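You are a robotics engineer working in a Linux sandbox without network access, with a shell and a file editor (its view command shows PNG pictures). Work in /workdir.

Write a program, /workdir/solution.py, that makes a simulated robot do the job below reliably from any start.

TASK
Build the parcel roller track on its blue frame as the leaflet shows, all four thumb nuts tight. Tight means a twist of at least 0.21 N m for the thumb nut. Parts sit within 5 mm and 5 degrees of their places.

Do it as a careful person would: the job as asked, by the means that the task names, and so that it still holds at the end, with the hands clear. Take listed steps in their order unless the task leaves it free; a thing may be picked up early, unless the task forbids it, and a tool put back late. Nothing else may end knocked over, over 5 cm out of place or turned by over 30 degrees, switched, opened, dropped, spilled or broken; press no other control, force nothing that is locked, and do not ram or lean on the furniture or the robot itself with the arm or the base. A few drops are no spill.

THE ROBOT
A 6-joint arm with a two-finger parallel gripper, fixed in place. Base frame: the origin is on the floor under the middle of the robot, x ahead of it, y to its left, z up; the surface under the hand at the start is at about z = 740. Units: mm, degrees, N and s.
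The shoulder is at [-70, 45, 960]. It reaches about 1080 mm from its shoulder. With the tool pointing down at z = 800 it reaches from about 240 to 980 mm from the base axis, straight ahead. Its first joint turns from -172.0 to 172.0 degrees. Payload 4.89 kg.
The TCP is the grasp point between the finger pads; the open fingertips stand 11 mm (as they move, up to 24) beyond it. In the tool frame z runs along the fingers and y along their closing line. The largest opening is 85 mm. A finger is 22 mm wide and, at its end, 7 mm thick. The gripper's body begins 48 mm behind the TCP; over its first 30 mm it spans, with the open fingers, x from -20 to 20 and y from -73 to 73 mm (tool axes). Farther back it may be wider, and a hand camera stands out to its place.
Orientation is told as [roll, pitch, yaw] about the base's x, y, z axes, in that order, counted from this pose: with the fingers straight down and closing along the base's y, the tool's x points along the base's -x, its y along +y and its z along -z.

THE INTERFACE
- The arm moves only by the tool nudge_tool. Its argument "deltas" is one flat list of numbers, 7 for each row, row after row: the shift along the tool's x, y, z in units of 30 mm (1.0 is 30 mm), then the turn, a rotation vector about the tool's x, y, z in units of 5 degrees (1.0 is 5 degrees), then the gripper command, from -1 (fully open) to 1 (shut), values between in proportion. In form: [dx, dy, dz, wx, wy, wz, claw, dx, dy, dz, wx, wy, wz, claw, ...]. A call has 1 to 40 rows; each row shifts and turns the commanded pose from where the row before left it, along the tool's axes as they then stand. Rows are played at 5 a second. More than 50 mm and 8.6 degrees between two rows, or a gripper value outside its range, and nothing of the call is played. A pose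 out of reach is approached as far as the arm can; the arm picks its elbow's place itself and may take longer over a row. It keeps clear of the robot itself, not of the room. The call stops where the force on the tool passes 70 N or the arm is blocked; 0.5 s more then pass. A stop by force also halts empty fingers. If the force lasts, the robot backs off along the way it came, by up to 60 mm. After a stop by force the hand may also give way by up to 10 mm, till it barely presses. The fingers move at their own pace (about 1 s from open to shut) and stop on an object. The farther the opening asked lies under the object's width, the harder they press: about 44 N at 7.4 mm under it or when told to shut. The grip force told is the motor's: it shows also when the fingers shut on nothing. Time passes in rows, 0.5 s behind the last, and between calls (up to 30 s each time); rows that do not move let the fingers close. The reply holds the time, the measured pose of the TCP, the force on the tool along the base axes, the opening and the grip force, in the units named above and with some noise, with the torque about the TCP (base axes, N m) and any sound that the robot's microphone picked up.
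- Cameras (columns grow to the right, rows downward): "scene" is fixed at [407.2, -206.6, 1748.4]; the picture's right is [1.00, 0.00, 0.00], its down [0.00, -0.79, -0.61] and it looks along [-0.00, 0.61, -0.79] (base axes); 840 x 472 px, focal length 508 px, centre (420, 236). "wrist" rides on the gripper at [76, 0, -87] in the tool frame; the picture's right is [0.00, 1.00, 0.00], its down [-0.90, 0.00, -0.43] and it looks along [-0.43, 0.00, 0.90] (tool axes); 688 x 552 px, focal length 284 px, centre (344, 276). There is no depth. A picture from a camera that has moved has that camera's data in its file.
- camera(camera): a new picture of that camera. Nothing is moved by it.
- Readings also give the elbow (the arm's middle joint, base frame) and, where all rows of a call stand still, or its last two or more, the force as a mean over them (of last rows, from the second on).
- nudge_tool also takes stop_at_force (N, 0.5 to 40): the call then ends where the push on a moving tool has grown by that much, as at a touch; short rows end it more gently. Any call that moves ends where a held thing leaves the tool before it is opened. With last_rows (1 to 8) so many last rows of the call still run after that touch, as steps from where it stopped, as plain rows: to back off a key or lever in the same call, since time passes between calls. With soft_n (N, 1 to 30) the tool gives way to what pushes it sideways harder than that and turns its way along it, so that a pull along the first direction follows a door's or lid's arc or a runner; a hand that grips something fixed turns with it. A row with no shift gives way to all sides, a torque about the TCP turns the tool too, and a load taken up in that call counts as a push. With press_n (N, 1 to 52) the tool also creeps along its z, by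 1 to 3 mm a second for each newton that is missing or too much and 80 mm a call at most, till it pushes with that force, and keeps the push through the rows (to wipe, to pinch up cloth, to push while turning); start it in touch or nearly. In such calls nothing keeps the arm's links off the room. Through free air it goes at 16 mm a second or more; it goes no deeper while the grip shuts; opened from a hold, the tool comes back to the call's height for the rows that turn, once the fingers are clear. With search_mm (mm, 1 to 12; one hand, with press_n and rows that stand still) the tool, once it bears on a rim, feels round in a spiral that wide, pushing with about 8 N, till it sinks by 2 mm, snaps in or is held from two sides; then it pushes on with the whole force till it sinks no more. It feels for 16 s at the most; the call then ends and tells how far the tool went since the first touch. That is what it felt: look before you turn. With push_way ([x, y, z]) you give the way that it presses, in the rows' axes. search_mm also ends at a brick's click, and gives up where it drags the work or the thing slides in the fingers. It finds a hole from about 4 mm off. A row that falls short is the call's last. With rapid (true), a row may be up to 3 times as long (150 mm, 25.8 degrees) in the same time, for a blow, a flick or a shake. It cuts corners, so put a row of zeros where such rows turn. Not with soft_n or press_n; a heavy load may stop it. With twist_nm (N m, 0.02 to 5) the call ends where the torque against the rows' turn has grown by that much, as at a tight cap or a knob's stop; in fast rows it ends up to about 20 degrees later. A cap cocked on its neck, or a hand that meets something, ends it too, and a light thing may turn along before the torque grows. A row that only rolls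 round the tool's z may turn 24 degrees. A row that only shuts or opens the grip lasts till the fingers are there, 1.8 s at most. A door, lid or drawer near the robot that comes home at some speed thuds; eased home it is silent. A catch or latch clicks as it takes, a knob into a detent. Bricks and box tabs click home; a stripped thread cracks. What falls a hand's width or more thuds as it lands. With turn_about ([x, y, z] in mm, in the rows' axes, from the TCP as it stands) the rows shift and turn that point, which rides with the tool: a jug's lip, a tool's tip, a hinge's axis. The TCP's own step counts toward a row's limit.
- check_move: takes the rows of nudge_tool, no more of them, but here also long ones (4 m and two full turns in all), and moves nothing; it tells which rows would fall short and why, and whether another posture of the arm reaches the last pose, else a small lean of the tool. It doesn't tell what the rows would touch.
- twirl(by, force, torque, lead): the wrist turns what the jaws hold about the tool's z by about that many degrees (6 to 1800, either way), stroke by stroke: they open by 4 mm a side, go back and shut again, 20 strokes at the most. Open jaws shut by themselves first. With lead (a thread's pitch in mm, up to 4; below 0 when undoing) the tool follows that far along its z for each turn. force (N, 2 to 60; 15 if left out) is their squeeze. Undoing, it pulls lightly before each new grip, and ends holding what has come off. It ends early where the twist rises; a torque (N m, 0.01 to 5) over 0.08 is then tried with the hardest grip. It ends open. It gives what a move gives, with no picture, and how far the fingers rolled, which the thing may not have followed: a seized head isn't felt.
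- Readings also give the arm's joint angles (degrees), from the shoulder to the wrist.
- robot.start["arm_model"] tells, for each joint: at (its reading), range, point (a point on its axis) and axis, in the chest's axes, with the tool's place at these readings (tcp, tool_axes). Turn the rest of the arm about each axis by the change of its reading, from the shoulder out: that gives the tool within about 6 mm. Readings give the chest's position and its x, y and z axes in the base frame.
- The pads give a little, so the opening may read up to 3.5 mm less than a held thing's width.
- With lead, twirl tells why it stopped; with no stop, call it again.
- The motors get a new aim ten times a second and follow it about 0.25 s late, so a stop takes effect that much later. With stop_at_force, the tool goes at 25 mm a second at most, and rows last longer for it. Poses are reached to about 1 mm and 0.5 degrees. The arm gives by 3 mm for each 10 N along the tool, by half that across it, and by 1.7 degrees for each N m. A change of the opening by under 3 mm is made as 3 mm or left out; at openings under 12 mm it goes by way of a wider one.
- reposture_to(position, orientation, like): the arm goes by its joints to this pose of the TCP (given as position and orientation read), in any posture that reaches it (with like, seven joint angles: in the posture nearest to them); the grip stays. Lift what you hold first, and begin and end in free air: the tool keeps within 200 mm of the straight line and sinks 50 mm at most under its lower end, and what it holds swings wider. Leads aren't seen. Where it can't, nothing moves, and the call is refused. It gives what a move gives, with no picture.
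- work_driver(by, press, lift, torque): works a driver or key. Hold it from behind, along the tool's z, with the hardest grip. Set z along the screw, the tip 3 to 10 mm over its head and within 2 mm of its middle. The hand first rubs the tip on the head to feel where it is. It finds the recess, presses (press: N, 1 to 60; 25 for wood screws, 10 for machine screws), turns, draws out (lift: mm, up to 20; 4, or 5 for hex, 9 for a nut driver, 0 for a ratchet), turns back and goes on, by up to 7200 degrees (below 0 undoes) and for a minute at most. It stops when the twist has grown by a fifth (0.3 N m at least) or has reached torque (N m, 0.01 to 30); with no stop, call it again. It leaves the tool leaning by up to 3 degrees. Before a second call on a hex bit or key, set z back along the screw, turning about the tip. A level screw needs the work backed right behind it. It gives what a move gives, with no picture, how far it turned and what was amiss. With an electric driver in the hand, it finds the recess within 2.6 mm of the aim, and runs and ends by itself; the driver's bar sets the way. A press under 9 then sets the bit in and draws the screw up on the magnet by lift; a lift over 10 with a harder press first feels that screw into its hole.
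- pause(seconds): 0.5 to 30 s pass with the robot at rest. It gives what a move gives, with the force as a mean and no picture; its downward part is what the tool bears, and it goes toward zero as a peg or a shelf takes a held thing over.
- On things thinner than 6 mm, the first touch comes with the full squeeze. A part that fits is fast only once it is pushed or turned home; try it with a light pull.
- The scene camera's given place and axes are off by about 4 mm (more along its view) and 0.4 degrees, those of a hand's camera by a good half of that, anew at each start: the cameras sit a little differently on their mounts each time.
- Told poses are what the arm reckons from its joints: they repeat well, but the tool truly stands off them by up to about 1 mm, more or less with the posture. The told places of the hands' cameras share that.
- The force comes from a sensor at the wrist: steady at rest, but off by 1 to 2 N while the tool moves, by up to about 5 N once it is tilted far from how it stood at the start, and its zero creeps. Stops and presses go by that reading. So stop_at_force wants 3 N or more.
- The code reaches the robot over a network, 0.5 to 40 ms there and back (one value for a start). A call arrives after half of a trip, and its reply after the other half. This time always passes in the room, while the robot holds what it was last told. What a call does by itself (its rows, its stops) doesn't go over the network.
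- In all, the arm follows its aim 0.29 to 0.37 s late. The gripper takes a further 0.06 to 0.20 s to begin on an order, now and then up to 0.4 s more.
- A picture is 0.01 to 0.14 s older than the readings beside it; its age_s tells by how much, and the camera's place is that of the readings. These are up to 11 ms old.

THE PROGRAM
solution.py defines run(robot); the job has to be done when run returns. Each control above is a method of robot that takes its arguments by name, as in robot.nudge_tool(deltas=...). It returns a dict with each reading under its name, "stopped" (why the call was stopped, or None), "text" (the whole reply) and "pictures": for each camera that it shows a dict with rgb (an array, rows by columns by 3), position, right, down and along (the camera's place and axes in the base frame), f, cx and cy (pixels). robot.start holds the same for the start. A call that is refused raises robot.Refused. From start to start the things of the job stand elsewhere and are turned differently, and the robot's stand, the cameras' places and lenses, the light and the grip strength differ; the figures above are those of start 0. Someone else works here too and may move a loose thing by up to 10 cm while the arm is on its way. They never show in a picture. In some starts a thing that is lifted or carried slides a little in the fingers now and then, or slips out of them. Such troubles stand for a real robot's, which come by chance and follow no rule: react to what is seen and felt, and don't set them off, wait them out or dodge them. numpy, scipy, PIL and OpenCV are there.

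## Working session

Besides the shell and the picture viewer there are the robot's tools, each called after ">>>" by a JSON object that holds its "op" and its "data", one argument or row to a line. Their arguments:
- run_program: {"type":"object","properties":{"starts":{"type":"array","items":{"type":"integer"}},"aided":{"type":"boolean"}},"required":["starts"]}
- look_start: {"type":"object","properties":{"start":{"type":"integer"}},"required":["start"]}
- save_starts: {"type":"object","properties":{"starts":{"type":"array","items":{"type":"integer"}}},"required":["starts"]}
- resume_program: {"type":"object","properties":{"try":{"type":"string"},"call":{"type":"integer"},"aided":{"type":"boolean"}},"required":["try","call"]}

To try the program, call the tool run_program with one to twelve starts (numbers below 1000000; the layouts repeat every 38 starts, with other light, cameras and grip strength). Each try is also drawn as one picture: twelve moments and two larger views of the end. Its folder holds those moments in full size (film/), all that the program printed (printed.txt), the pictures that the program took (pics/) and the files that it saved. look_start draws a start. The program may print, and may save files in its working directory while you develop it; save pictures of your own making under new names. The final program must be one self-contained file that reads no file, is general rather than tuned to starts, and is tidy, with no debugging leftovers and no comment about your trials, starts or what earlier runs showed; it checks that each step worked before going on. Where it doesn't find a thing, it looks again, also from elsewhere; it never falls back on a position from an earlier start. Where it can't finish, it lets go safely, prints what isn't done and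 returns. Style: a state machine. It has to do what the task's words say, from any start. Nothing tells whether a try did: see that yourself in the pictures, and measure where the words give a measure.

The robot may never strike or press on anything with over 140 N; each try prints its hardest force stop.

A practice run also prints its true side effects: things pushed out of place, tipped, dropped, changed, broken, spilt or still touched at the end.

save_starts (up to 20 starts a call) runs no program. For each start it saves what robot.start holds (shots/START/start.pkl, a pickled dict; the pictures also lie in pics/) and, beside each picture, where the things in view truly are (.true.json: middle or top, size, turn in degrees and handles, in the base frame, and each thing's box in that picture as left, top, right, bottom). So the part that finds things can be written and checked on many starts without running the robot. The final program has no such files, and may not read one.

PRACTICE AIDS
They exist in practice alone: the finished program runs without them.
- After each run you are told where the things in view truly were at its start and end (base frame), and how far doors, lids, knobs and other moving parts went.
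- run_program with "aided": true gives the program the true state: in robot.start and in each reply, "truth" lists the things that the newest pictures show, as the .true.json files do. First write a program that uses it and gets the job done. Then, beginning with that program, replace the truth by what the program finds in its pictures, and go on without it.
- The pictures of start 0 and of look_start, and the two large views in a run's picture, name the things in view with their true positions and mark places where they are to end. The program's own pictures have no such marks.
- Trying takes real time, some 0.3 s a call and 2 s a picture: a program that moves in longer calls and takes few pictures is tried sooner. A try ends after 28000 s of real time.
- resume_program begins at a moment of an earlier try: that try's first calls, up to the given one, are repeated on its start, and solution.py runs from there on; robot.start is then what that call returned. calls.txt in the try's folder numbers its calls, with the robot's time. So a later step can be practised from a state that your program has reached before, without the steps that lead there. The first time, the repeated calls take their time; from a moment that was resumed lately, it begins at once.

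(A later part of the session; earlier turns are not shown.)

>>> {"op": "run_program", "data": {
  "starts": [268,269,270,271,272,273,274,275,276,277]
}}

```text
start 268: the program ran to its end; ended at 1295 s after 432 calls; force stops 0; side effects: none; picture: runs/057_start268/film.png
truly, at the start (base frame, mm): steel roller middle [796.0, 479.0, 754.0], turned 173.0 degrees; steel roller middle [494.0, 191.0, 754.0], turned -143.0 degrees; steel roller middle [478.0, 486.0, 763.0], turned 8.0 degrees; brake roller middle [573.0, 499.0, 763.0], turned 8.0 degrees; steel roller middle [431.0, 479.0, 763.0], turned 8.0 degrees; steel roller middle [526.0, 492.0, 763.0], turned 8.0 degrees; brake roller middle [336.0, 466.0, 763.0], turned 8.0 degrees; guide bar middle [483.0, -35.0, 750.0], turned -7.0 degrees; guide bar middle [510.0, -114.0, 750.0], turned -3.0 degrees; end stop middle [657.0, -229.0, 790.0], turned -114.0 degrees; thumb nut middle [490.0, -288.0, 749.0], turned -65.0 degrees; thumb nut middle [368.0, -187.0, 749.0], turned -175.0 degrees; thumb nut middle [417.0, -296.0, 749.0], turned -140.0 degrees; thumb nut middle [315.0, -196.0, 749.0], turned 43.0 degrees; roller cradle middle [478.0, 486.0, 754.0], turned 8.0 degrees
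truly, at the end (base frame, mm): steel roller middle [491.0, 83.0, 775.0], turned 90.0 degrees; steel roller middle [490.0, 267.0, 775.0], turned -90.0 degrees; steel roller middle [491.0, 221.0, 775.0], turned -90.0 degrees; brake roller middle [490.0, 175.0, 775.0], turned -90.0 degrees; steel roller middle [490.0, 313.0, 775.0], turned -90.0 degrees; steel roller middle [490.0, 129.0, 775.0], turned -90.0 degrees; brake roller middle [490.0, 37.0, 775.0], turned -90.0 degrees; guide bar middle [402.0, 175.0, 795.0], turned 90.0 degrees; guide bar middle [578.0, 175.0, 795.0], turned 90.0 degrees; end stop middle [490.0, 0.0, 794.0], turned -90.0 degrees; thumb nut middle [578.0, 60.0, 814.0], turned 3.0 degrees; thumb nut middle [402.0, 290.0, 814.0], turned 0.0 degrees; thumb nut middle [402.0, 60.0, 814.0], turned -107.0 degrees; thumb nut middle [578.0, 290.0, 814.0], turned -134.0 degrees; leaflet middle [809.0, 105.0, 873.0], turned -85.0 degrees; roller cradle middle [478.0, 486.0, 754.0], turned 8.0 degrees
lift: the arm stopped on its way: stopped in row 8: the held thing left the tool; the commanded pose is now the measured one
The track is built and its four thumb nuts are tight.

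start 269: the program ran to its end; ended at 1248 s after 364 calls; force stops 0; side effects: none; picture: runs/057_start269/film.png
truly, at the start (base frame, mm): steel roller middle [294.0, 913.0, 754.0], turned 10.0 degrees; steel roller middle [55.0, 674.0, 763.0], turned 48.0 degrees; steel roller middle [119.0, 745.0, 763.0], turned 48.0 degrees; brake roller middle [420.0, 707.0, 754.0], turned -144.0 degrees; steel roller middle [192.0, 501.0, 754.0], turned -146.0 degrees; steel roller middle [151.0, 780.0, 763.0], turned 48.0 degrees; brake roller middle [23.0, 638.0, 763.0], turned 48.0 degrees; guide bar middle [531.0, 333.0, 750.0], turned -137.0 degrees; guide bar middle [597.0, 311.0, 750.0], turned 38.0 degrees; end stop middle [686.0, 261.0, 790.0], turned -23.0 degrees; thumb nut middle [407.0, 315.0, 749.0], turned 0.0 degrees; thumb nut middle [329.0, 379.0, 749.0], turned -73.0 degrees; thumb nut middle [559.0, 140.0, 749.0], turned 130.0 degrees; thumb nut middle [697.0, 85.0, 749.0], turned 62.0 degrees; roller cradle middle [119.0, 745.0, 754.0], turned 48.0 degrees
truly, at the end (base frame, mm): steel roller middle [465.0, 441.0, 775.0], turned -45.0 degrees; steel roller middle [302.0, 604.0, 775.0], turned 135.0 degrees; steel roller middle [335.0, 571.0, 775.0], turned -45.0 degrees; brake roller middle [497.0, 408.0, 775.0], turned 135.0 degrees; steel roller middle [432.0, 473.0, 775.0], turned 135.0 degrees; steel roller middle [367.0, 538.0, 775.0], turned -45.0 degrees; brake roller middle [399.0, 506.0, 775.0], turned -45.0 degrees; guide bar middle [337.0, 443.0, 795.0], turned -45.0 degrees; guide bar middle [462.0, 567.0, 795.0], turned 135.0 degrees; end stop middle [522.0, 382.0, 794.0], turned 135.0 degrees; thumb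 nut middle [419.0, 362.0, 814.0], turned -1.0 degrees; thumb nut middle [256.0, 525.0, 814.0], turned -49.0 degrees; thumb nut middle [543.0, 486.0, 814.0], turned -176.0 degrees; thumb nut middle [380.0, 649.0, 814.0], turned -137.0 degrees; leaflet middle [650.0, 719.0, 873.0], turned -38.0 degrees; roller cradle middle [119.0, 745.0, 754.0], turned 48.0 degrees
carry: the arm stopped on its way: stopped in row 5: the held thing left the tool; the commanded pose is now the measured one
The track is built and its four thumb nuts are tight.

start 270: the program ran to its end; ended at 1118 s after 329 calls; force stops 0; side effects: none; picture: runs/057_start270/film.png
truly, at the start (base frame, mm): steel roller middle [788.0, 453.0, 757.0], turned 93.0 degrees; steel roller middle [476.0, 549.0, 763.0], turned -8.0 degrees; steel roller middle [571.0, 535.0, 763.0], turned -8.0 degrees; brake roller middle [597.0, 130.0, 754.0], turned 21.0 degrees; steel roller middle [523.0, 542.0, 763.0], turned -8.0 degrees; steel roller middle [618.0, 528.0, 763.0], turned -8.0 degrees; brake roller middle [429.0, 556.0, 763.0], turned -8.0 degrees; guide bar middle [585.0, -90.0, 750.0], turned 5.0 degrees; guide bar middle [582.0, -142.0, 750.0], turned 0.0 degrees; end stop middle [655.0, -219.0, 790.0], turned -105.0 degrees; thumb nut middle [507.0, -255.0, 749.0], turned 173.0 degrees; thumb nut middle [583.0, -304.0, 749.0], turned 133.0 degrees; thumb nut middle [841.0, -150.0, 749.0], turned -7.0 degrees; thumb nut middle [784.0, -310.0, 749.0], turned -63.0 degrees; roller cradle middle [571.0, 535.0, 754.0], turned -8.0 degrees
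truly, at the end (base frame, mm): steel roller middle [590.0, 267.0, 775.0], turned 90.0 degrees; steel roller middle [590.0, 313.0, 775.0], turned -90.0 degrees; steel roller middle [590.0, 129.0, 775.0], turned -90.0 degrees; brake roller middle [590.0, 175.0, 775.0], turned -90.0 degrees; steel roller middle [590.0, 221.0, 775.0], turned -90.0 degrees; steel roller middle [590.0, 83.0, 775.0], turned -90.0 degrees; brake roller middle [591.0, 37.0, 775.0], turned -90.0 degrees; guide bar middle [678.0, 175.0, 795.0], turned 90.0 degrees; guide bar middle [502.0, 175.0, 795.0], turned 90.0 degrees; end stop middle [589.0, 1.0, 794.0], turned 90.0 degrees; thumb nut middle [678.0, 60.0, 814.0], turned -43.0 degrees; thumb nut middle [678.0, 290.0, 814.0], turned 136.0 degrees; thumb nut middle [502.0, 290.0, 814.0], turned 136.0 degrees; thumb nut middle [502.0, 60.0, 814.0], turned -1.0 degrees; leaflet middle [906.0, 201.0, 873.0], turned -86.0 degrees; roller cradle middle [571.0, 535.0, 754.0], turned -8.0 degrees
The track is built and its four thumb nuts are tight.

start 271: the program ran to its end; ended at 1257 s after 394 calls; force stops 0; side effects: none; picture: runs/057_start271/film.png
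truly, at the start (base frame, mm): steel roller middle [857.0, -311.0, 754.0], turned 150.0 degrees; steel roller middle [561.0, -48.0, 763.0], turned -36.0 degrees; steel roller middle [639.0, -104.0, 763.0], turned -36.0 degrees; brake roller middle [717.0, -159.0, 763.0], turned -36.0 degrees; steel roller middle [409.0, -312.0, 754.0], turned 146.0 degrees; steel roller middle [678.0, -132.0, 763.0], turned -36.0 degrees; brake roller middle [522.0, -20.0, 763.0], turned -36.0 degrees; guide bar middle [233.0, -507.0, 750.0], turned -53.0 degrees; guide bar middle [191.0, -556.0, 750.0], turned -45.0 degrees; end stop middle [88.0, -607.0, 790.0], turned -137.0 degrees; thumb nut middle [165.0, -682.0, 749.0], turned 127.0 degrees; thumb nut middle [239.0, -704.0, 749.0], turned 156.0 degrees; thumb nut middle [-2.0, -645.0, 749.0], turned -177.0 degrees; thumb nut middle [256.0, -297.0, 749.0], turned 170.0 degrees; roller cradle middle [639.0, -104.0, 754.0], turned -36.0 degrees
truly, at the end (base frame, mm): steel roller middle [368.0, -397.0, 775.0], turned 45.0 degrees; steel roller middle [497.0, -266.0, 775.0], turned -135.0 degrees; steel roller middle [465.0, -299.0, 775.0], turned -135.0 degrees; brake roller middle [400.0, -364.0, 775.0], turned -135.0 degrees; steel roller middle [335.0, -429.0, 775.0], turned 45.0 degrees; steel roller middle [432.0, -332.0, 775.0], turned -135.0 degrees; brake roller middle [302.0, -461.0, 775.0], turned -135.0 degrees; guide bar middle [337.0, -301.0, 795.0], turned 45.0 degrees; guide bar middle [462.0, -426.0, 795.0], turned 45.0 degrees; end stop middle [276.0, -487.0, 794.0], turned -135.0 degrees; thumb nut middle [543.0, -345.0, 814.0], turned -85.0 degrees; thumb nut middle [380.0, -508.0, 814.0], turned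 -90.0 degrees; thumb nut middle [256.0, -383.0, 814.0], turned -46.0 degrees; thumb nut middle [419.0, -221.0, 814.0], turned -131.0 degrees; leaflet middle [534.0, -648.0, 873.0], turned -138.0 degrees; roller cradle middle [639.0, -104.0, 754.0], turned -36.0 degrees
approach: the steel roller isn't where it was
The track is built and its four thumb nuts are tight.

start 272: the program ran to its end; ended at 1157 s after 364 calls; force stops 0; side effects: none; picture: runs/057_start272/film.png
truly, at the start (base frame, mm): steel roller middle [279.0, 925.0, 754.0], turned 78.0 degrees; steel roller middle [84.0, 632.0, 763.0], turned 43.0 degrees; steel roller middle [154.0, 698.0, 763.0], turned 43.0 degrees; brake roller middle [432.0, 468.0, 754.0], turned -105.0 degrees; steel roller middle [119.0, 665.0, 763.0], turned 43.0 degrees; steel roller middle [188.0, 730.0, 763.0], turned 43.0 degrees; brake roller middle [49.0, 599.0, 763.0], turned 43.0 degrees; guide bar middle [567.0, 322.0, 750.0], turned 46.0 degrees; guide bar middle [598.0, 293.0, 750.0], turned 45.0 degrees; end stop middle [727.0, 301.0, 790.0], turned -37.0 degrees; thumb nut middle [364.0, 266.0, 749.0], turned 19.0 degrees; thumb nut middle [855.0, 301.0, 749.0], turned 4.0 degrees; thumb nut middle [263.0, 436.0, 749.0], turned 20.0 degrees; thumb nut middle [566.0, 162.0, 749.0], turned 57.0 degrees
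truly, at the end (base frame, mm): steel roller middle [465.0, 441.0, 775.0], turned 135.0 degrees; steel roller middle [302.0, 604.0, 775.0], turned -45.0 degrees; steel roller middle [368.0, 539.0, 775.0], turned -45.0 degrees; brake roller middle [400.0, 506.0, 775.0], turned 135.0 degrees; steel roller middle [334.0, 571.0, 775.0], turned -45.0 degrees; steel roller middle [432.0, 473.0, 775.0], turned -45.0 degrees; brake roller middle [497.0, 409.0, 775.0], turned -45.0 degrees; guide bar middle [462.0, 568.0, 795.0], turned 135.0 degrees; guide bar middle [338.0, 444.0, 795.0], turned 135.0 degrees; end stop middle [523.0, 382.0, 794.0], turned -45.0 degrees; thumb nut middle [543.0, 486.0, 814.0], turned 45.0 degrees; thumb nut middle [380.0, 649.0, 814.0], turned -44.0 degrees; thumb nut middle [419.0, 362.0, 814.0], turned -1.0 degrees; thumb nut middle [256.0, 525.0, 814.0], turned -129.0 degrees; leaflet middle [665.0, 659.0, 873.0], turned -44.0 degrees; roller cradle middle [154.0, 698.0, 754.0], turned 43.0 degrees
carry: the arm stopped on its way: stopped in row 10: the held thing left the tool; the commanded pose is now the measured one
The track is built and its four thumb nuts are tight.

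start 273: the program ran to its end; ended at 1389 s after 481 calls; force stops 0; side effects: none; picture: runs/057_start273/film.png
truly, at the start (base frame, mm): steel roller middle [723.0, -361.0, 757.0], turned 17.0 degrees; steel roller middle [529.0, -108.0, 763.0], turned -55.0 degrees; steel roller middle [584.0, -187.0, 763.0], turned -55.0 degrees; brake roller middle [639.0, -265.0, 763.0], turned -55.0 degrees; steel roller middle [557.0, -148.0, 763.0], turned -55.0 degrees; steel roller middle [304.0, -245.0, 754.0], turned 163.0 degrees; brake roller middle [502.0, -69.0, 763.0], turned -55.0 degrees; guide bar middle [164.0, -598.0, 750.0], turned -30.0 degrees; guide bar middle [347.0, -448.0, 750.0], turned 39.0 degrees; end stop middle [201.0, -817.0, 790.0], turned -154.0 degrees; thumb nut middle [-89.0, -707.0, 749.0], turned -108.0 degrees; thumb nut middle [83.0, -784.0, 749.0], turned 158.0 degrees; thumb nut middle [216.0, -481.0, 749.0], turned 160.0 degrees; thumb nut middle [5.0, -745.0, 749.0], turned 35.0 degrees; leaflet middle [520.0, -667.0, 873.0], turned -128.0 degrees; slotted block middle [201.0, -817.0, 755.0], turned -154.0 degrees
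truly, at the end (base frame, mm): steel roller middle [297.0, -468.0, 775.0], turned -135.0 degrees; steel roller middle [427.0, -338.0, 775.0], turned -135.0 degrees; steel roller middle [264.0, -501.0, 775.0], turned -135.0 degrees; brake roller middle [232.0, -533.0, 775.0], turned -135.0 degrees; steel roller middle [362.0, -403.0, 775.0], turned -135.0 degrees; steel roller middle [394.0, -370.0, 775.0], turned -135.0 degrees; brake roller middle [329.0, -435.0, 775.0], turned -135.0 degrees; guide bar middle [267.0, -373.0, 795.0], turned 45.0 degrees; guide bar middle [392.0, -497.0, 795.0], turned -135.0 degrees; end stop middle [206.0, -559.0, 794.0], turned 45.0 degrees; thumb nut middle [185.0, -454.0, 814.0], turned 2.0 degrees; thumb nut middle [472.0, -416.0, 814.0], turned -135.0 degrees; thumb nut middle [310.0, -578.0, 814.0], turned 133.0 degrees; thumb nut middle [348.0, -291.0, 814.0], turned 41.0 degrees; leaflet middle [520.0, -667.0, 873.0], turned -128.0 degrees; roller cradle middle [584.0, -187.0, 754.0], turned -55.0 degrees
carry: the arm stopped on its way: stopped in row 6: the held thing left the tool; the commanded pose is now the measured one
lift: the arm stopped on its way: stopped in row 8: the held thing left the tool; the commanded pose is now the measured one
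The track is built and its four thumb nuts are tight.

start 274: the program ran to its end; ended at 1246 s after 418 calls; force stops 0; side effects: none; picture: runs/057_start274/film.png
truly, at the start (base frame, mm): steel roller middle [802.0, -379.0, 754.0], turned 121.0 degrees; steel roller middle [462.0, -91.0, 754.0], turned 138.0 degrees; steel roller middle [622.0, -198.0, 763.0], turned -45.0 degrees; brake roller middle [690.0, -266.0, 763.0], turned -45.0 degrees; steel roller middle [472.0, -379.0, 759.0], turned 110.0 degrees; steel roller middle [656.0, -232.0, 763.0], turned -45.0 degrees; brake roller middle [521.0, -97.0, 763.0], turned -45.0 degrees; guide bar middle [247.0, -591.0, 750.0], turned 127.0 degrees; guide bar middle [187.0, -633.0, 750.0], turned -45.0 degrees; end stop middle [167.0, -725.0, 790.0], turned -107.0 degrees; thumb nut middle [-17.0, -628.0, 749.0], turned 124.0 degrees; thumb nut middle [231.0, -817.0, 749.0], turned -169.0 degrees; thumb nut middle [53.0, -654.0, 749.0], turned 162.0 degrees; thumb nut middle [19.0, -539.0, 749.0], turned 98.0 degrees; slotted block middle [167.0, -725.0, 755.0], turned -107.0 degrees
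truly, at the end (base frame, mm): steel roller middle [497.0, -338.0, 775.0], turned 45.0 degrees; steel roller middle [335.0, -500.0, 775.0], turned 45.0 degrees; steel roller middle [465.0, -370.0, 775.0], turned -135.0 degrees; brake roller middle [399.0, -435.0, 775.0], turned -135.0 degrees; steel roller middle [367.0, -468.0, 775.0], turned 45.0 degrees; steel roller middle [432.0, -402.0, 775.0], turned -135.0 degrees; brake roller middle [302.0, -532.0, 775.0], turned -135.0 degrees; guide bar middle [338.0, -373.0, 795.0], turned -135.0 degrees; guide bar middle [463.0, -497.0, 795.0], turned -135.0 degrees; end stop middle [276.0, -559.0, 794.0], turned -135.0 degrees; thumb nut middle [256.0, -454.0, 814.0], turned -50.0 degrees; thumb nut middle [543.0, -416.0, 814.0], turned -42.0 degrees; thumb nut middle [380.0, -578.0, 814.0], turned -47.0 degrees; thumb nut middle [419.0, -291.0, 814.0], turned 91.0 degrees; leaflet middle [600.0, -677.0, 873.0], turned -124.0 degrees; roller cradle middle [622.0, -198.0, 754.0], turned -45.0 degrees
carry: the arm stopped on its way: stopped in row 19: the held thing left the tool; the commanded pose is now the measured one
The track is built and its four thumb nuts are tight.

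start 275: the program ran to its end; ended at 1163 s after 347 calls; force stops 0; side effects: none; picture: runs/057_start275/film.png
truly, at the start (base frame, mm): steel roller middle [948.0, -253.0, 754.0], turned -25.0 degrees; steel roller middle [708.0, -26.0, 763.0], turned -51.0 degrees; steel roller middle [769.0, -100.0, 763.0], turned -51.0 degrees; brake roller middle [830.0, -174.0, 763.0], turned -51.0 degrees; steel roller middle [738.0, -63.0, 763.0], turned -51.0 degrees; steel roller middle [799.0, -137.0, 763.0], turned -51.0 degrees; brake roller middle [458.0, -216.0, 754.0], turned 108.0 degrees; guide bar middle [371.0, -514.0, 750.0], turned -49.0 degrees; guide bar middle [456.0, -696.0, 750.0], turned -37.0 degrees; end stop middle [284.0, -706.0, 790.0], turned -123.0 degrees; thumb nut middle [456.0, -419.0, 749.0], turned 79.0 degrees; thumb nut middle [352.0, -329.0, 749.0], turned -46.0 degrees; thumb nut middle [187.0, -468.0, 749.0], turned -103.0 degrees; thumb nut middle [314.0, -364.0, 749.0], turned 104.0 degrees; roller cradle middle [769.0, -100.0, 754.0], turned -51.0 degrees
truly, at the end (base frame, mm): steel roller middle [476.0, -430.0, 775.0], turned -135.0 degrees; steel roller middle [639.0, -267.0, 775.0], turned -135.0 degrees; steel roller middle [573.0, -332.0, 775.0], turned -135.0 degrees; brake roller middle [541.0, -364.0, 775.0], turned -135.0 degrees; steel roller middle [606.0, -299.0, 775.0], turned -135.0 degrees; steel roller middle [509.0, -397.0, 775.0], turned -135.0 degrees; brake roller middle [443.0, -461.0, 775.0], turned 45.0 degrees; guide bar middle [602.0, -426.0, 795.0], turned 45.0 degrees; guide bar middle [479.0, -303.0, 795.0], turned 45.0 degrees; end stop middle [418.0, -487.0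, 794.0], turned -135.0 degrees; thumb nut middle [397.0, -383.0, 814.0], turned 41.0 degrees; thumb nut middle [560.0, -221.0, 814.0], turned 136.0 degrees; thumb nut middle [684.0, -345.0, 814.0], turned -138.0 degrees; thumb nut middle [522.0, -508.0, 814.0], turned 132.0 degrees; leaflet middle [738.0, -565.0, 873.0], turned -134.0 degrees; roller cradle middle [769.0, -100.0, 754.0], turned -51.0 degrees
The track is built and its four thumb nuts are tight.

start 276: the program ran to its end; ended at 1205 s after 372 calls; force stops 0; side effects: none; picture: runs/057_start276/film.png
truly, at the start (base frame, mm): steel roller middle [314.0, 765.0, 759.0], turned -36.0 degrees; steel roller middle [114.0, 634.0, 763.0], turned 41.0 degrees; steel roller middle [160.0, 410.0, 754.0], turned -126.0 degrees; brake roller middle [264.0, 820.0, 759.0], turned 132.0 degrees; steel roller middle [150.0, 665.0, 763.0], turned 41.0 degrees; steel roller middle [298.0, 447.0, 754.0], turned -172.0 degrees; brake roller middle [78.0, 602.0, 763.0], turned 41.0 degrees; guide bar middle [542.0, 231.0, 750.0], turned 48.0 degrees; guide bar middle [562.0, 187.0, 750.0], turned 45.0 degrees; end stop middle [601.0, 124.0, 790.0], turned -50.0 degrees; thumb nut middle [376.0, 148.0, 749.0], turned 146.0 degrees; thumb nut middle [539.0, 12.0, 749.0], turned 145.0 degrees; thumb nut middle [675.0, 61.0, 749.0], turned -158.0 degrees; thumb nut middle [509.0, 61.0, 749.0], turned 41.0 degrees; roller cradle middle [186.0, 696.0, 754.0], turned 41.0 degrees
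truly, at the end (base frame, mm): steel roller middle [267.0, 497.0, 775.0], turned -45.0 degrees; steel roller middle [299.0, 465.0, 775.0], turned -45.0 degrees; steel roller middle [429.0, 334.0, 775.0], turned 135.0 degrees; brake roller middle [462.0, 303.0, 775.0], turned 135.0 degrees; steel roller middle [332.0, 432.0, 775.0], turned -45.0 degrees; steel roller middle [397.0, 367.0, 775.0], turned 135.0 degrees; brake roller middle [364.0, 400.0, 775.0], turned -45.0 degrees; guide bar middle [426.0, 462.0, 795.0], turned 135.0 degrees; guide bar middle [301.0, 338.0, 795.0], turned 135.0 degrees; end stop middle [488.0, 276.0, 794.0], turned -45.0 degrees; thumb nut middle [345.0, 543.0, 814.0], turned -48.0 degrees; thumb nut middle [221.0, 419.0, 814.0], turned -138.0 degrees; thumb nut middle [508.0, 380.0, 814.0], turned -136.0 degrees; thumb nut middle [383.0, 256.0, 814.0], turned 44.0 degrees; leaflet middle [605.0, 602.0, 873.0], turned -51.0 degrees; roller cradle middle [186.0, 696.0, 754.0], turned 41.0 degrees
approach: the guide bar isn't where it was
The track is built and its four thumb nuts are tight.

start 277: the program ran to its end; ended at 1252 s after 410 calls; force stops 0; side effects: none; picture: runs/057_start277/film.png
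truly, at the start (base frame, mm): steel roller middle [849.0, 541.0, 754.0], turned 54.0 degrees; steel roller middle [473.0, 521.0, 763.0], turned -6.0 degrees; steel roller middle [568.0, 511.0, 763.0], turned -6.0 degrees; brake roller middle [663.0, 501.0, 763.0], turned -6.0 degrees; steel roller middle [521.0, 516.0, 763.0], turned -6.0 degrees; steel roller middle [616.0, 506.0, 763.0], turned -6.0 degrees; brake roller middle [425.0, 526.0, 763.0], turned -6.0 degrees; guide bar middle [557.0, -31.0, 750.0], turned -8.0 degrees; guide bar middle [561.0, -109.0, 750.0], turned -1.0 degrees; end stop middle [626.0, -199.0, 790.0], turned -97.0 degrees; thumb nut middle [631.0, 217.0, 749.0], turned 69.0 degrees; thumb nut middle [634.0, 138.0, 749.0], turned 154.0 degrees; thumb nut middle [525.0, -202.0, 749.0], turned 164.0 degrees; thumb nut middle [410.0, 100.0, 749.0], turned -10.0 degrees; slotted block middle [626.0, -199.0, 755.0], turned -97.0 degrees
truly, at the end (base frame, mm): steel roller middle [589.0, 83.0, 775.0], turned 90.0 degrees; steel roller middle [591.0, 129.0, 775.0], turned -90.0 degrees; steel roller middle [590.0, 267.0, 775.0], turned -90.0 degrees; brake roller middle [590.0, 38.0, 775.0], turned -90.0 degrees; steel roller middle [589.0, 314.0, 775.0], turned -90.0 degrees; steel roller middle [590.0, 221.0, 775.0], turned -90.0 degrees; brake roller middle [590.0, 176.0, 775.0], turned -90.0 degrees; guide bar middle [501.0, 175.0, 795.0], turned 90.0 degrees; guide bar middle [677.0, 176.0, 795.0], turned 90.0 degrees; end stop middle [590.0, 1.0, 794.0], turned 90.0 degrees; thumb nut middle [502.0, 290.0, 814.0], turned 90.0 degrees; thumb nut middle [502.0, 60.0, 814.0], turned 179.0 degrees; thumb nut middle [678.0, 290.0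, 814.0], turned -179.0 degrees; thumb nut middle [678.0, 60.0, 814.0], turned 94.0 degrees; leaflet middle [899.0, 181.0, 873.0], turned -98.0 degrees; roller cradle middle [568.0, 511.0, 754.0], turned -6.0 degrees
lift: the arm stopped on its way: stopped in row 8: the held thing left the tool; the commanded pose is now the measured one
The track is built and its four thumb nuts are tight.
```

View /workdir/runs/057_start273/film.png

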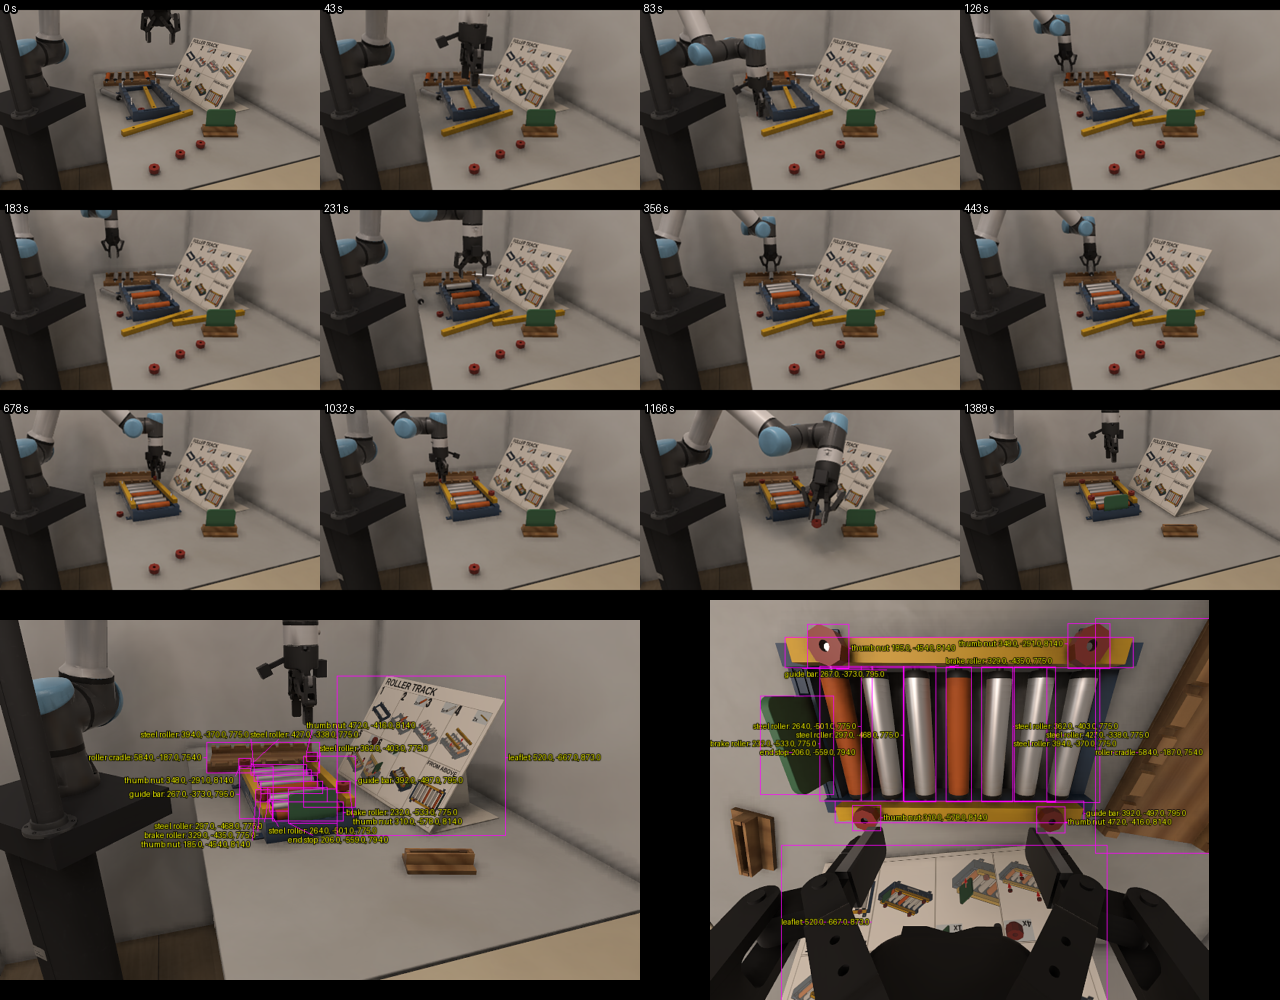

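```bash
cd /workdir; cat src/c_vision.py src/d_fit.py; sed -n 25,200p src/a_geometry.py
```

```text
# ------------------------------------------------------------------------------------ pictures


def ramp(values, zero, one):
    return np.clip((values - zero) / (one - zero), 0, 1)


def dip(light):
    """The brightness relative to what lies round a thin dark line."""
    return light / cv2.morphologyEx(light, cv2.MORPH_CLOSE, np.ones((9, 9)))


def sample(image, pixels):
    """Reads an image at an array of (column, row); zero outside it."""
    flat = np.float32(pixels).reshape(-1, 2)
    padded = np.resize(flat, (len(flat) // 4096 + 1, 4096, 2)) if len(flat) > 4096 else flat[None]
    if not len(flat):
        return np.zeros(pixels.shape[:-1] + image.shape[2:], image.dtype)
    values = cv2.remap(image, padded, None, cv2.INTER_LINEAR).reshape(-1, *image.shape[2:])
    return values[:len(flat)].reshape(pixels.shape[:-1] + image.shape[2:])


def bench_white(picture):
    """The colour of the grey bench in a picture that mostly shows it."""
    pixels = picture["rgb"][:300:4, ::4].reshape(-1, 3).astype(np.float32)
    pixels = pixels[pixels.min(1) > 55]
    white = np.median(pixels, axis=0)
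    for _ in range(3):
        tinted = pixels / white
        white = np.median(pixels[tinted.max(1) < 1.15 * tinted.min(1)], axis=0)
    return white


class View:
    """A picture with its camera's pose, its colours told relative to the bench."""

    def __init__(self, picture, white, mount=np.eye(4), opening=None):
        axes = np.column_stack([picture["right"], picture["down"], picture["along"]])
        self.told = shift(*picture["position"])
        self.told[:3, :3] = Rotation.from_matrix(axes).as_matrix()
        self.pose = self.told @ mount
        self.focal = picture["f"]
        self.centre = np.array([picture["cx"], picture["cy"]]) - 0.5
        self.rgb = picture["rgb"].astype(np.float32) / white
        self.clear = np.zeros(self.rgb.shape[:2], np.float32)
        self.clear[3:-3, 3:-3] = 1
        self.maps = {}
        if opening is not None:
            self.tool = self.told @ inv(CAMERA_IN_TOOL)
            fingers = self.cover(finger_solids(round(opening)) + PALM[:1], self.tool)
            self.clear *= 1 - cv2.dilate(fingers, np.ones((7, 7)))
            self.clear[476:] = 0

    def local(self, points):
        return (points - self.pose[:3, 3]) @ self.pose[:3, :3]

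    def project(self, points):
        local = self.local(points)
        return self.centre + self.focal * local[..., :2] / np.maximum(local[..., 2:], 1)

    def cover(self, solids, pose):
        """The part of the picture that the solids take up."""
        mask = np.zeros_like(self.clear)
        for solid in solids:
            points = apply(pose, solid.wire)
            points = points[self.local(points)[:, 2] > 15]
            if len(points) > 2:
                outline = cv2.convexHull(np.int32(self.project(points) * 8))
                cv2.fillConvexPoly(mask, outline, 1, shift=3)
        return mask

    @cached_property
    def tones(self):
        """Logarithms of red over green and of green over blue, and the brightest channel."""
        red, green, blue = cv2.split(cv2.GaussianBlur(self.rgb, (0, 0), 0.7) + 0.02)
        return np.log(red / green), np.log(green / blue), np.maximum(np.maximum(red, green), blue)

    def map(self, colour):
        """How much each pixel is of that colour. Only the last three maps are kept."""
        if colour not in self.maps:
            self.maps = dict(list(self.maps.items())[-2:])
            self.maps[colour] = np.float32(COLOURS[colour](*self.tones))
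        return self.maps[colour]


CAMERA_IN_TOOL = shift(75.6, 0, -86.5) @ turn(y=-25.45) @ turn(z=90)
COLOURS = {
    "blue": lambda u, v, light: ramp(-u - v, 0.12, 0.24) * ramp(v, 0.02, -0.05),
    "red": lambda u, v, light: ramp(u, 0.18, 0.33) * ramp(0.45 * u - v, 0.0, 0.08),
    "orange": lambda u, v, light: ramp(u, 0.42, 0.55) * ramp(v - 0.5 * u, 0, 0.1) * ramp(1.6 * u - v, 0, 0.1),
    "yellow": lambda u, v, light: ramp(v - 2 * u, 0.0, 0.15) * ramp(v, 0.42, 0.58) * ramp(u, 0.05, 0.12),
    "green": lambda u, v, light: ramp(-u, 0.06, 0.16) * ramp(v, 0.04, 0.12),
    "brown": lambda u, v, light: (ramp(u, 0.14, 0.2) * ramp(u, 0.5, 0.42) * ramp(v - 0.6 * u, 0, 0.05)
                                  * ramp(2.2 * u - v, 0, 0.1)),
    "grey": lambda u, v, light: ramp(abs(u) + abs(v), 0.25, 0.12) * ramp(light, 0.4, 0.6),
    "black": lambda u, v, light: (np.maximum(ramp(light, 0.5, 0.25), ramp(dip(light), 0.85, 0.5))
                                  * ramp(abs(u) + abs(v), 0.5, 0.25)),
    "cap": lambda u, v, light: 0.7 * ramp(dip(light), 0.85, 0.5) - np.log(light) / 0.7,
    "ink": lambda u, v, light: ramp(abs(u) + abs(v), 0.12, 0.25),
    "lit": lambda u, v, light: np.log(light) / 0.5,
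    "bore": lambda u, v, light: np.log(light) / 0.5,
}

# ------------------------------------------------------------------------------------ model fits
# A shape is fitted to pictures by its marks: points on its edges, each with the direction in the
# picture in which its colour should end.


def outward(view, pose, directions):
    return unit((directions @ pose[:3, :3].T @ view.pose[:3, :3])[:, :2])


def outline_marks(view, solids, pose):
    """The marks on the silhouette of the solids taken together."""
    points, first, second = np.concatenate([solid.edges for solid in solids], axis=1)
    sight = apply(inv(pose), view.pose[:3, 3]) - points
    a, b = (first * sight).sum(1, keepdims=True), (second * sight).sum(1, keepdims=True)
    keep = (a * b < 0)[:, 0]
    points, normals = points[keep], outward(view, pose, (abs(b) * first + abs(a) * second)[keep])
    if len(solids) > 1:
        covered, pixels = view.cover(solids, pose), view.project(apply(pose, points))
        along = normals[:, ::-1] * (1, -1)
        keep = sample(covered, pixels - 2.5 * normals) > 0.9
        for out, aside in (2, -2), (2, 2), (4, 0):
            keep &= sample(covered, pixels + out * normals + aside * along) < 0.4
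        points, normals = points[keep], normals[keep]
    return points, normals


def ring_marks(view, pose, points, tangents, away):
    """The marks on a circle whose colour ends in the direction away."""
    across = np.cross(tangents, apply(inv(pose), view.pose[:3, 3]) - points)
    return points, outward(view, pose, across * np.sign((across * away).sum(1, keepdims=True)))


def bore_marks(view, shape, pose):
    eye = apply(inv(pose), view.pose[:3, 3])
    spokes = np.c_[circle(1, 20), np.zeros(20)]
    for x, radius, mouth in shape.bores:
        middle = np.array([x, 0, mouth * np.sign(eye[2])])
        if unit(eye - middle)[2] * np.sign(eye[2]) > 0.3:
            points = middle + radius * spokes
            yield (*ring_marks(view, pose, points, np.cross(spokes, (0, 0, 1)), -spokes), "bore")


def cap_marks(view, pose):
    """Both borders of a roller's black end caps, without the part that the axle covers."""
    eye = apply(inv(pose), view.pose[:3, 3])
    spokes = np.c_[np.zeros(48), circle(1, 48)]
    tangents, facing = np.cross(spokes, (1, 0, 0)), spokes @ unit(eye * (0, 1, 1))
    for end in (-1, 1):
        axis, near = np.array([end, 0, 0]), facing > 0.35
        yield (*ring_marks(view, pose, 14 * spokes[near] + TUBE_END * axis, tangents[near], -axis), "cap")
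        rim = (facing * np.sign(CAP_END - end * eye[0]) > 0.35) & (abs(facing) < 0.9)
        rim[1::2] = False
        yield (*ring_marks(view, pose, CAP_RADIUS * spokes[rim] + CAP_END * axis, tangents[rim], axis), "cap")


def marks(view, shape, pose):
    points, normals = outline_marks(view, shape.solids, pose)
    if shape in ROLLERS:
        flank = abs(points[:, 0]) < 66
        return [(points[flank], normals[flank], shape.colour), *cap_marks(view, pose)]
    return [(points, normals, shape.colour), *bore_marks(view, shape, pose)]


def find_edges(view, colour, pixels, normals, reach):
    """How far along its normal each mark finds the end of its colour, and whether it does."""
    offsets = np.arange(-reach - 2, reach + 2.1, 0.5)
    lines = pixels[:, None] + offsets[:, None] * normals[:, None]
    rgb = sample(view.rgb, lines)
    slope = norm(rgb[:, 2:] - rgb[:, :-2], axis=2)
    if colour == "grey":
        drop = ramp(slope[:, 3:-3], 0.02, 0.08)
    else:
        profile = sample(view.map(colour), lines)
        drop = np.clip(profile[:, :-8] - profile[:, 8:], -1, 1)
        drop = np.maximum(drop, -0.8 * drop) if colour == "bore" else drop
    score = drop * np.sqrt(slope[:, 3:-3]) * np.exp(-0.5 * (offsets[4:-4] / reach) ** 2)
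    rows, best = np.arange(len(pixels)), score.argmax(1)
    weights = slope[rows[:, None], best[:, None] + np.arange(7)]
    weights = np.maximum(weights - 0.3 * weights.max(1, keepdims=True), 1e-9)
    centroid = weights @ np.arange(-1.5, 1.6, 0.5) / weights.sum(1)
    return offsets[4:-4][best] + centroid, drop[rows, best] > 0.5


def match(view, shape, pose, reach, others):
    """Rows of (point, normal, found pixel, whether found) for the marks that can be seen."""
    groups = marks(view, shape, pose)
    points, normals = np.vstack([g[0] for g in groups]), np.vstack([g[1] for g in groups])
    colours = np.hstack([np.full(len(g[0]), g[2]) for g in groups])
    placed = apply(pose, points)
    pixels = view.project(placed)
    seen = (view.local(placed)[:, 2] > 25) & (sample(view.clear, pixels) > 0.99)
    eye = view.pose[:3, 3]
    for thing in others:
        if seen.any():
            blends = thing.shape is shape and shape is not STEEL
            seen[seen] = ~thing.hides(eye, eye + (placed[seen] - eye) * (2 if blends else 1))
    rows = np.c_[points, normals, pixels, np.zeros(len(points))]
    for colour in set(colours[seen]):
        chosen = seen & (colours == colour)
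        offsets, rows[chosen, 7] = find_edges(view, colour, pixels[chosen], normals[chosen], reach)
        rows[chosen, 5:7] += offsets[:, None] * normals[chosen]
    return rows[seen]


def linearise(view, pose, rows):
    """The marks' errors in pixels, and their slopes by the shape's pose and by the camera's."""
    points, normals, edges = rows[:, :3], rows[:, 3:5], rows[:, 5:7]
    placed = apply(pose, points)
    local = view.local(placed)
    errors = ((view.project(placed) - edges) * normals).sum(1)
    by_camera = np.c_[normals, -(normals * local[:, :2]).sum(1) / local[:, 2]] * view.focal / local[:, 2:]
    by_shape = by_camera @ view.pose[:3, :3].T @ pose[:3, :3]
    return errors, np.c_[by_shape, np.radians(np.cross(points, by_shape)),
                         -by_camera, -np.radians(np.cross(local, by_camera))]


@dataclass
class Fit:
    """The share is that of the marks that lie on edges; the agreement stresses a long part's ends."""
    pose: np.ndarray
    mount: np.ndarray
    marks: int
    share: float
    agreement: float


def fit(shape, guess, views, spread, reaches, others=(), mount_spread=(0,) * 6):
    """Moves a shape from its guess, held back by spread, till its marks lie on the edges seen.

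    Marks behind the other things, or in front of one of the same colour, are left out. With a
    mount_spread, the pose of the camera on its mount is corrected too.
    """
    stiffness = 1 / np.maximum(np.r_[spread, mount_spread], 1e-4) ** 2
    state, cameras, errors = np.zeros(12), [view.pose for view in views], np.zeros(0)
    for reach in reaches:
        matches = [match(view, shape, guess @ step(state), reach, others) for view in views]
        found = np.vstack(matches)[:, 7]
        for scale in reach / 2, reach / 3, reach / 4:
            parts = [linearise(view, guess @ step(state), rows) for view, rows in zip(views, matches)]
            errors, slopes = np.hstack([p[0] for p in parts]), np.vstack([p[1] for p in parts])
            weighted = slopes.T * found / (1 + (errors / scale) ** 2)
            state -= np.linalg.solve(weighted @ slopes + np.diag(stiffness),
                                     weighted @ errors + stiffness * state)
            for view, camera in zip(views, cameras):
                view.pose = camera @ step(state[6:])
    agreeing = found * (abs(errors) < 1.0)
    agreement = share = agreeing.sum() / max(len(errors), 1)
    if shape in (BAR, *ROLLERS):
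        lengthwise = abs(slopes[:, 0]) > 0.4 * norm(slopes[:, :3], axis=1)
        agreement = (share + agreeing[lengthwise].sum() / max(lengthwise.sum(), 8)) / 2
    return Fit(guess @ step(state), step(state[6:]), len(errors), share, agreement)

    pose[:3, 3] = x, y, z
    return pose


def turn(x=0.0, y=0.0, z=0.0):
    """The pose of a rotation vector."""
    pose = np.eye(4)
    pose[:3, :3] = cv2.Rodrigues(np.radians([x, y, z], dtype=float))[0]
    return pose


def step(delta):
    return shift(*delta[:3]) @ turn(*delta[3:6])


def gap(start, goal):
    """The shift and rotation vector, in the axes of start, that lead to goal."""
    relative = inv(start) @ goal
    return np.r_[relative[:3, 3], Rotation.from_matrix(relative[:3, :3]).as_rotvec(degrees=True)]


def apply(pose, points):
    return np.asarray(points, float) @ pose[:3, :3].T + pose[:3, 3]


def unit(vectors):
    return vectors / np.maximum(norm(vectors, axis=-1, keepdims=True), 1e-9)


def heading(pose):
    return np.degrees(np.arctan2(pose[1, 0], pose[0, 0]))


def wrap(angle, period=360.0):
    return (angle + period / 2) % period - period / 2


def circle(radius, corners, start=0.0):
    angles = np.radians(start + np.arange(corners) * 360 / corners)
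    return radius * np.c_[np.cos(angles), np.sin(angles)]


class Solid:
    """A convex body, given by its corners."""

    def __init__(self, corners):
        self.corners = np.array(corners, float)
        self.hull = ConvexHull(self.corners)
        self.planes = np.unique(self.hull.equations.round(5), axis=0)

    @cached_property
    def edges(self):
        """Points along the edges, each with the normals of the two faces that meet there."""
        rows, faces, normals = [], self.hull.simplices, self.hull.equations[:, :3]
        for i, neighbours in enumerate(self.hull.neighbors):
            for j in neighbours:
                if i < j and normals[i] @ normals[j] < 0.9999:
                    a, b = self.corners[np.intersect1d(faces[i], faces[j])]
                    count = max(1, round(norm(b - a) / 2.5))
                    rows += [(a + (b - a) * (k + 0.5) / count, normals[i], normals[j])
                             for k in range(count)]
        return np.array(rows).transpose(1, 0, 2)

    @cached_property
    def wire(self):
        return np.vstack([self.corners, self.edges[0][::3]])

    @cached_property
    def skin(self):
        """Points that cover the surface."""
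        low, high = self.corners.min(0), self.corners.max(0)
        spacing = max(4.0, norm(high - low) / 55)
        axes = [np.linspace(a, b, int((b - a) / spacing) + 2) for a, b in zip(low, high)]
        grid = np.stack(np.meshgrid(*axes), -1).reshape(-1, 3)
        depth = self.distance(grid)
        return np.vstack([self.wire, grid[(depth < 0.1) & (depth > -0.7 * spacing)]])

    def distance(self, points):
        """How far points lie outside at least; below zero inside."""
        return (points @ self.planes[:, :3].T + self.planes[:, 3]).max(1)

    def hides(self, eye, points):
        """Which points have this body, grown a little, between them and the eye."""
        normals, offsets = self.planes[:, :3], self.planes[:, 3] - 1.2
        near, far = normals @ eye + offsets, points @ normals.T + offsets
        crossing = near / np.where(near * far < 0, near - far, np.inf)
        enters = np.where(near > 0, np.where(far < 0, crossing, 2), 0).max(1)
        return enters < np.where((near < 0) & (far > 0), crossing, 1).min(1)


def prism(section, axis, low, high):
    return Solid([np.insert(point, axis, end) for point in np.array(section, float)
                  for end in (low, high)])


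def box(xs, ys, zs):
    return Solid(list(itertools.product(xs, ys, zs)))
```

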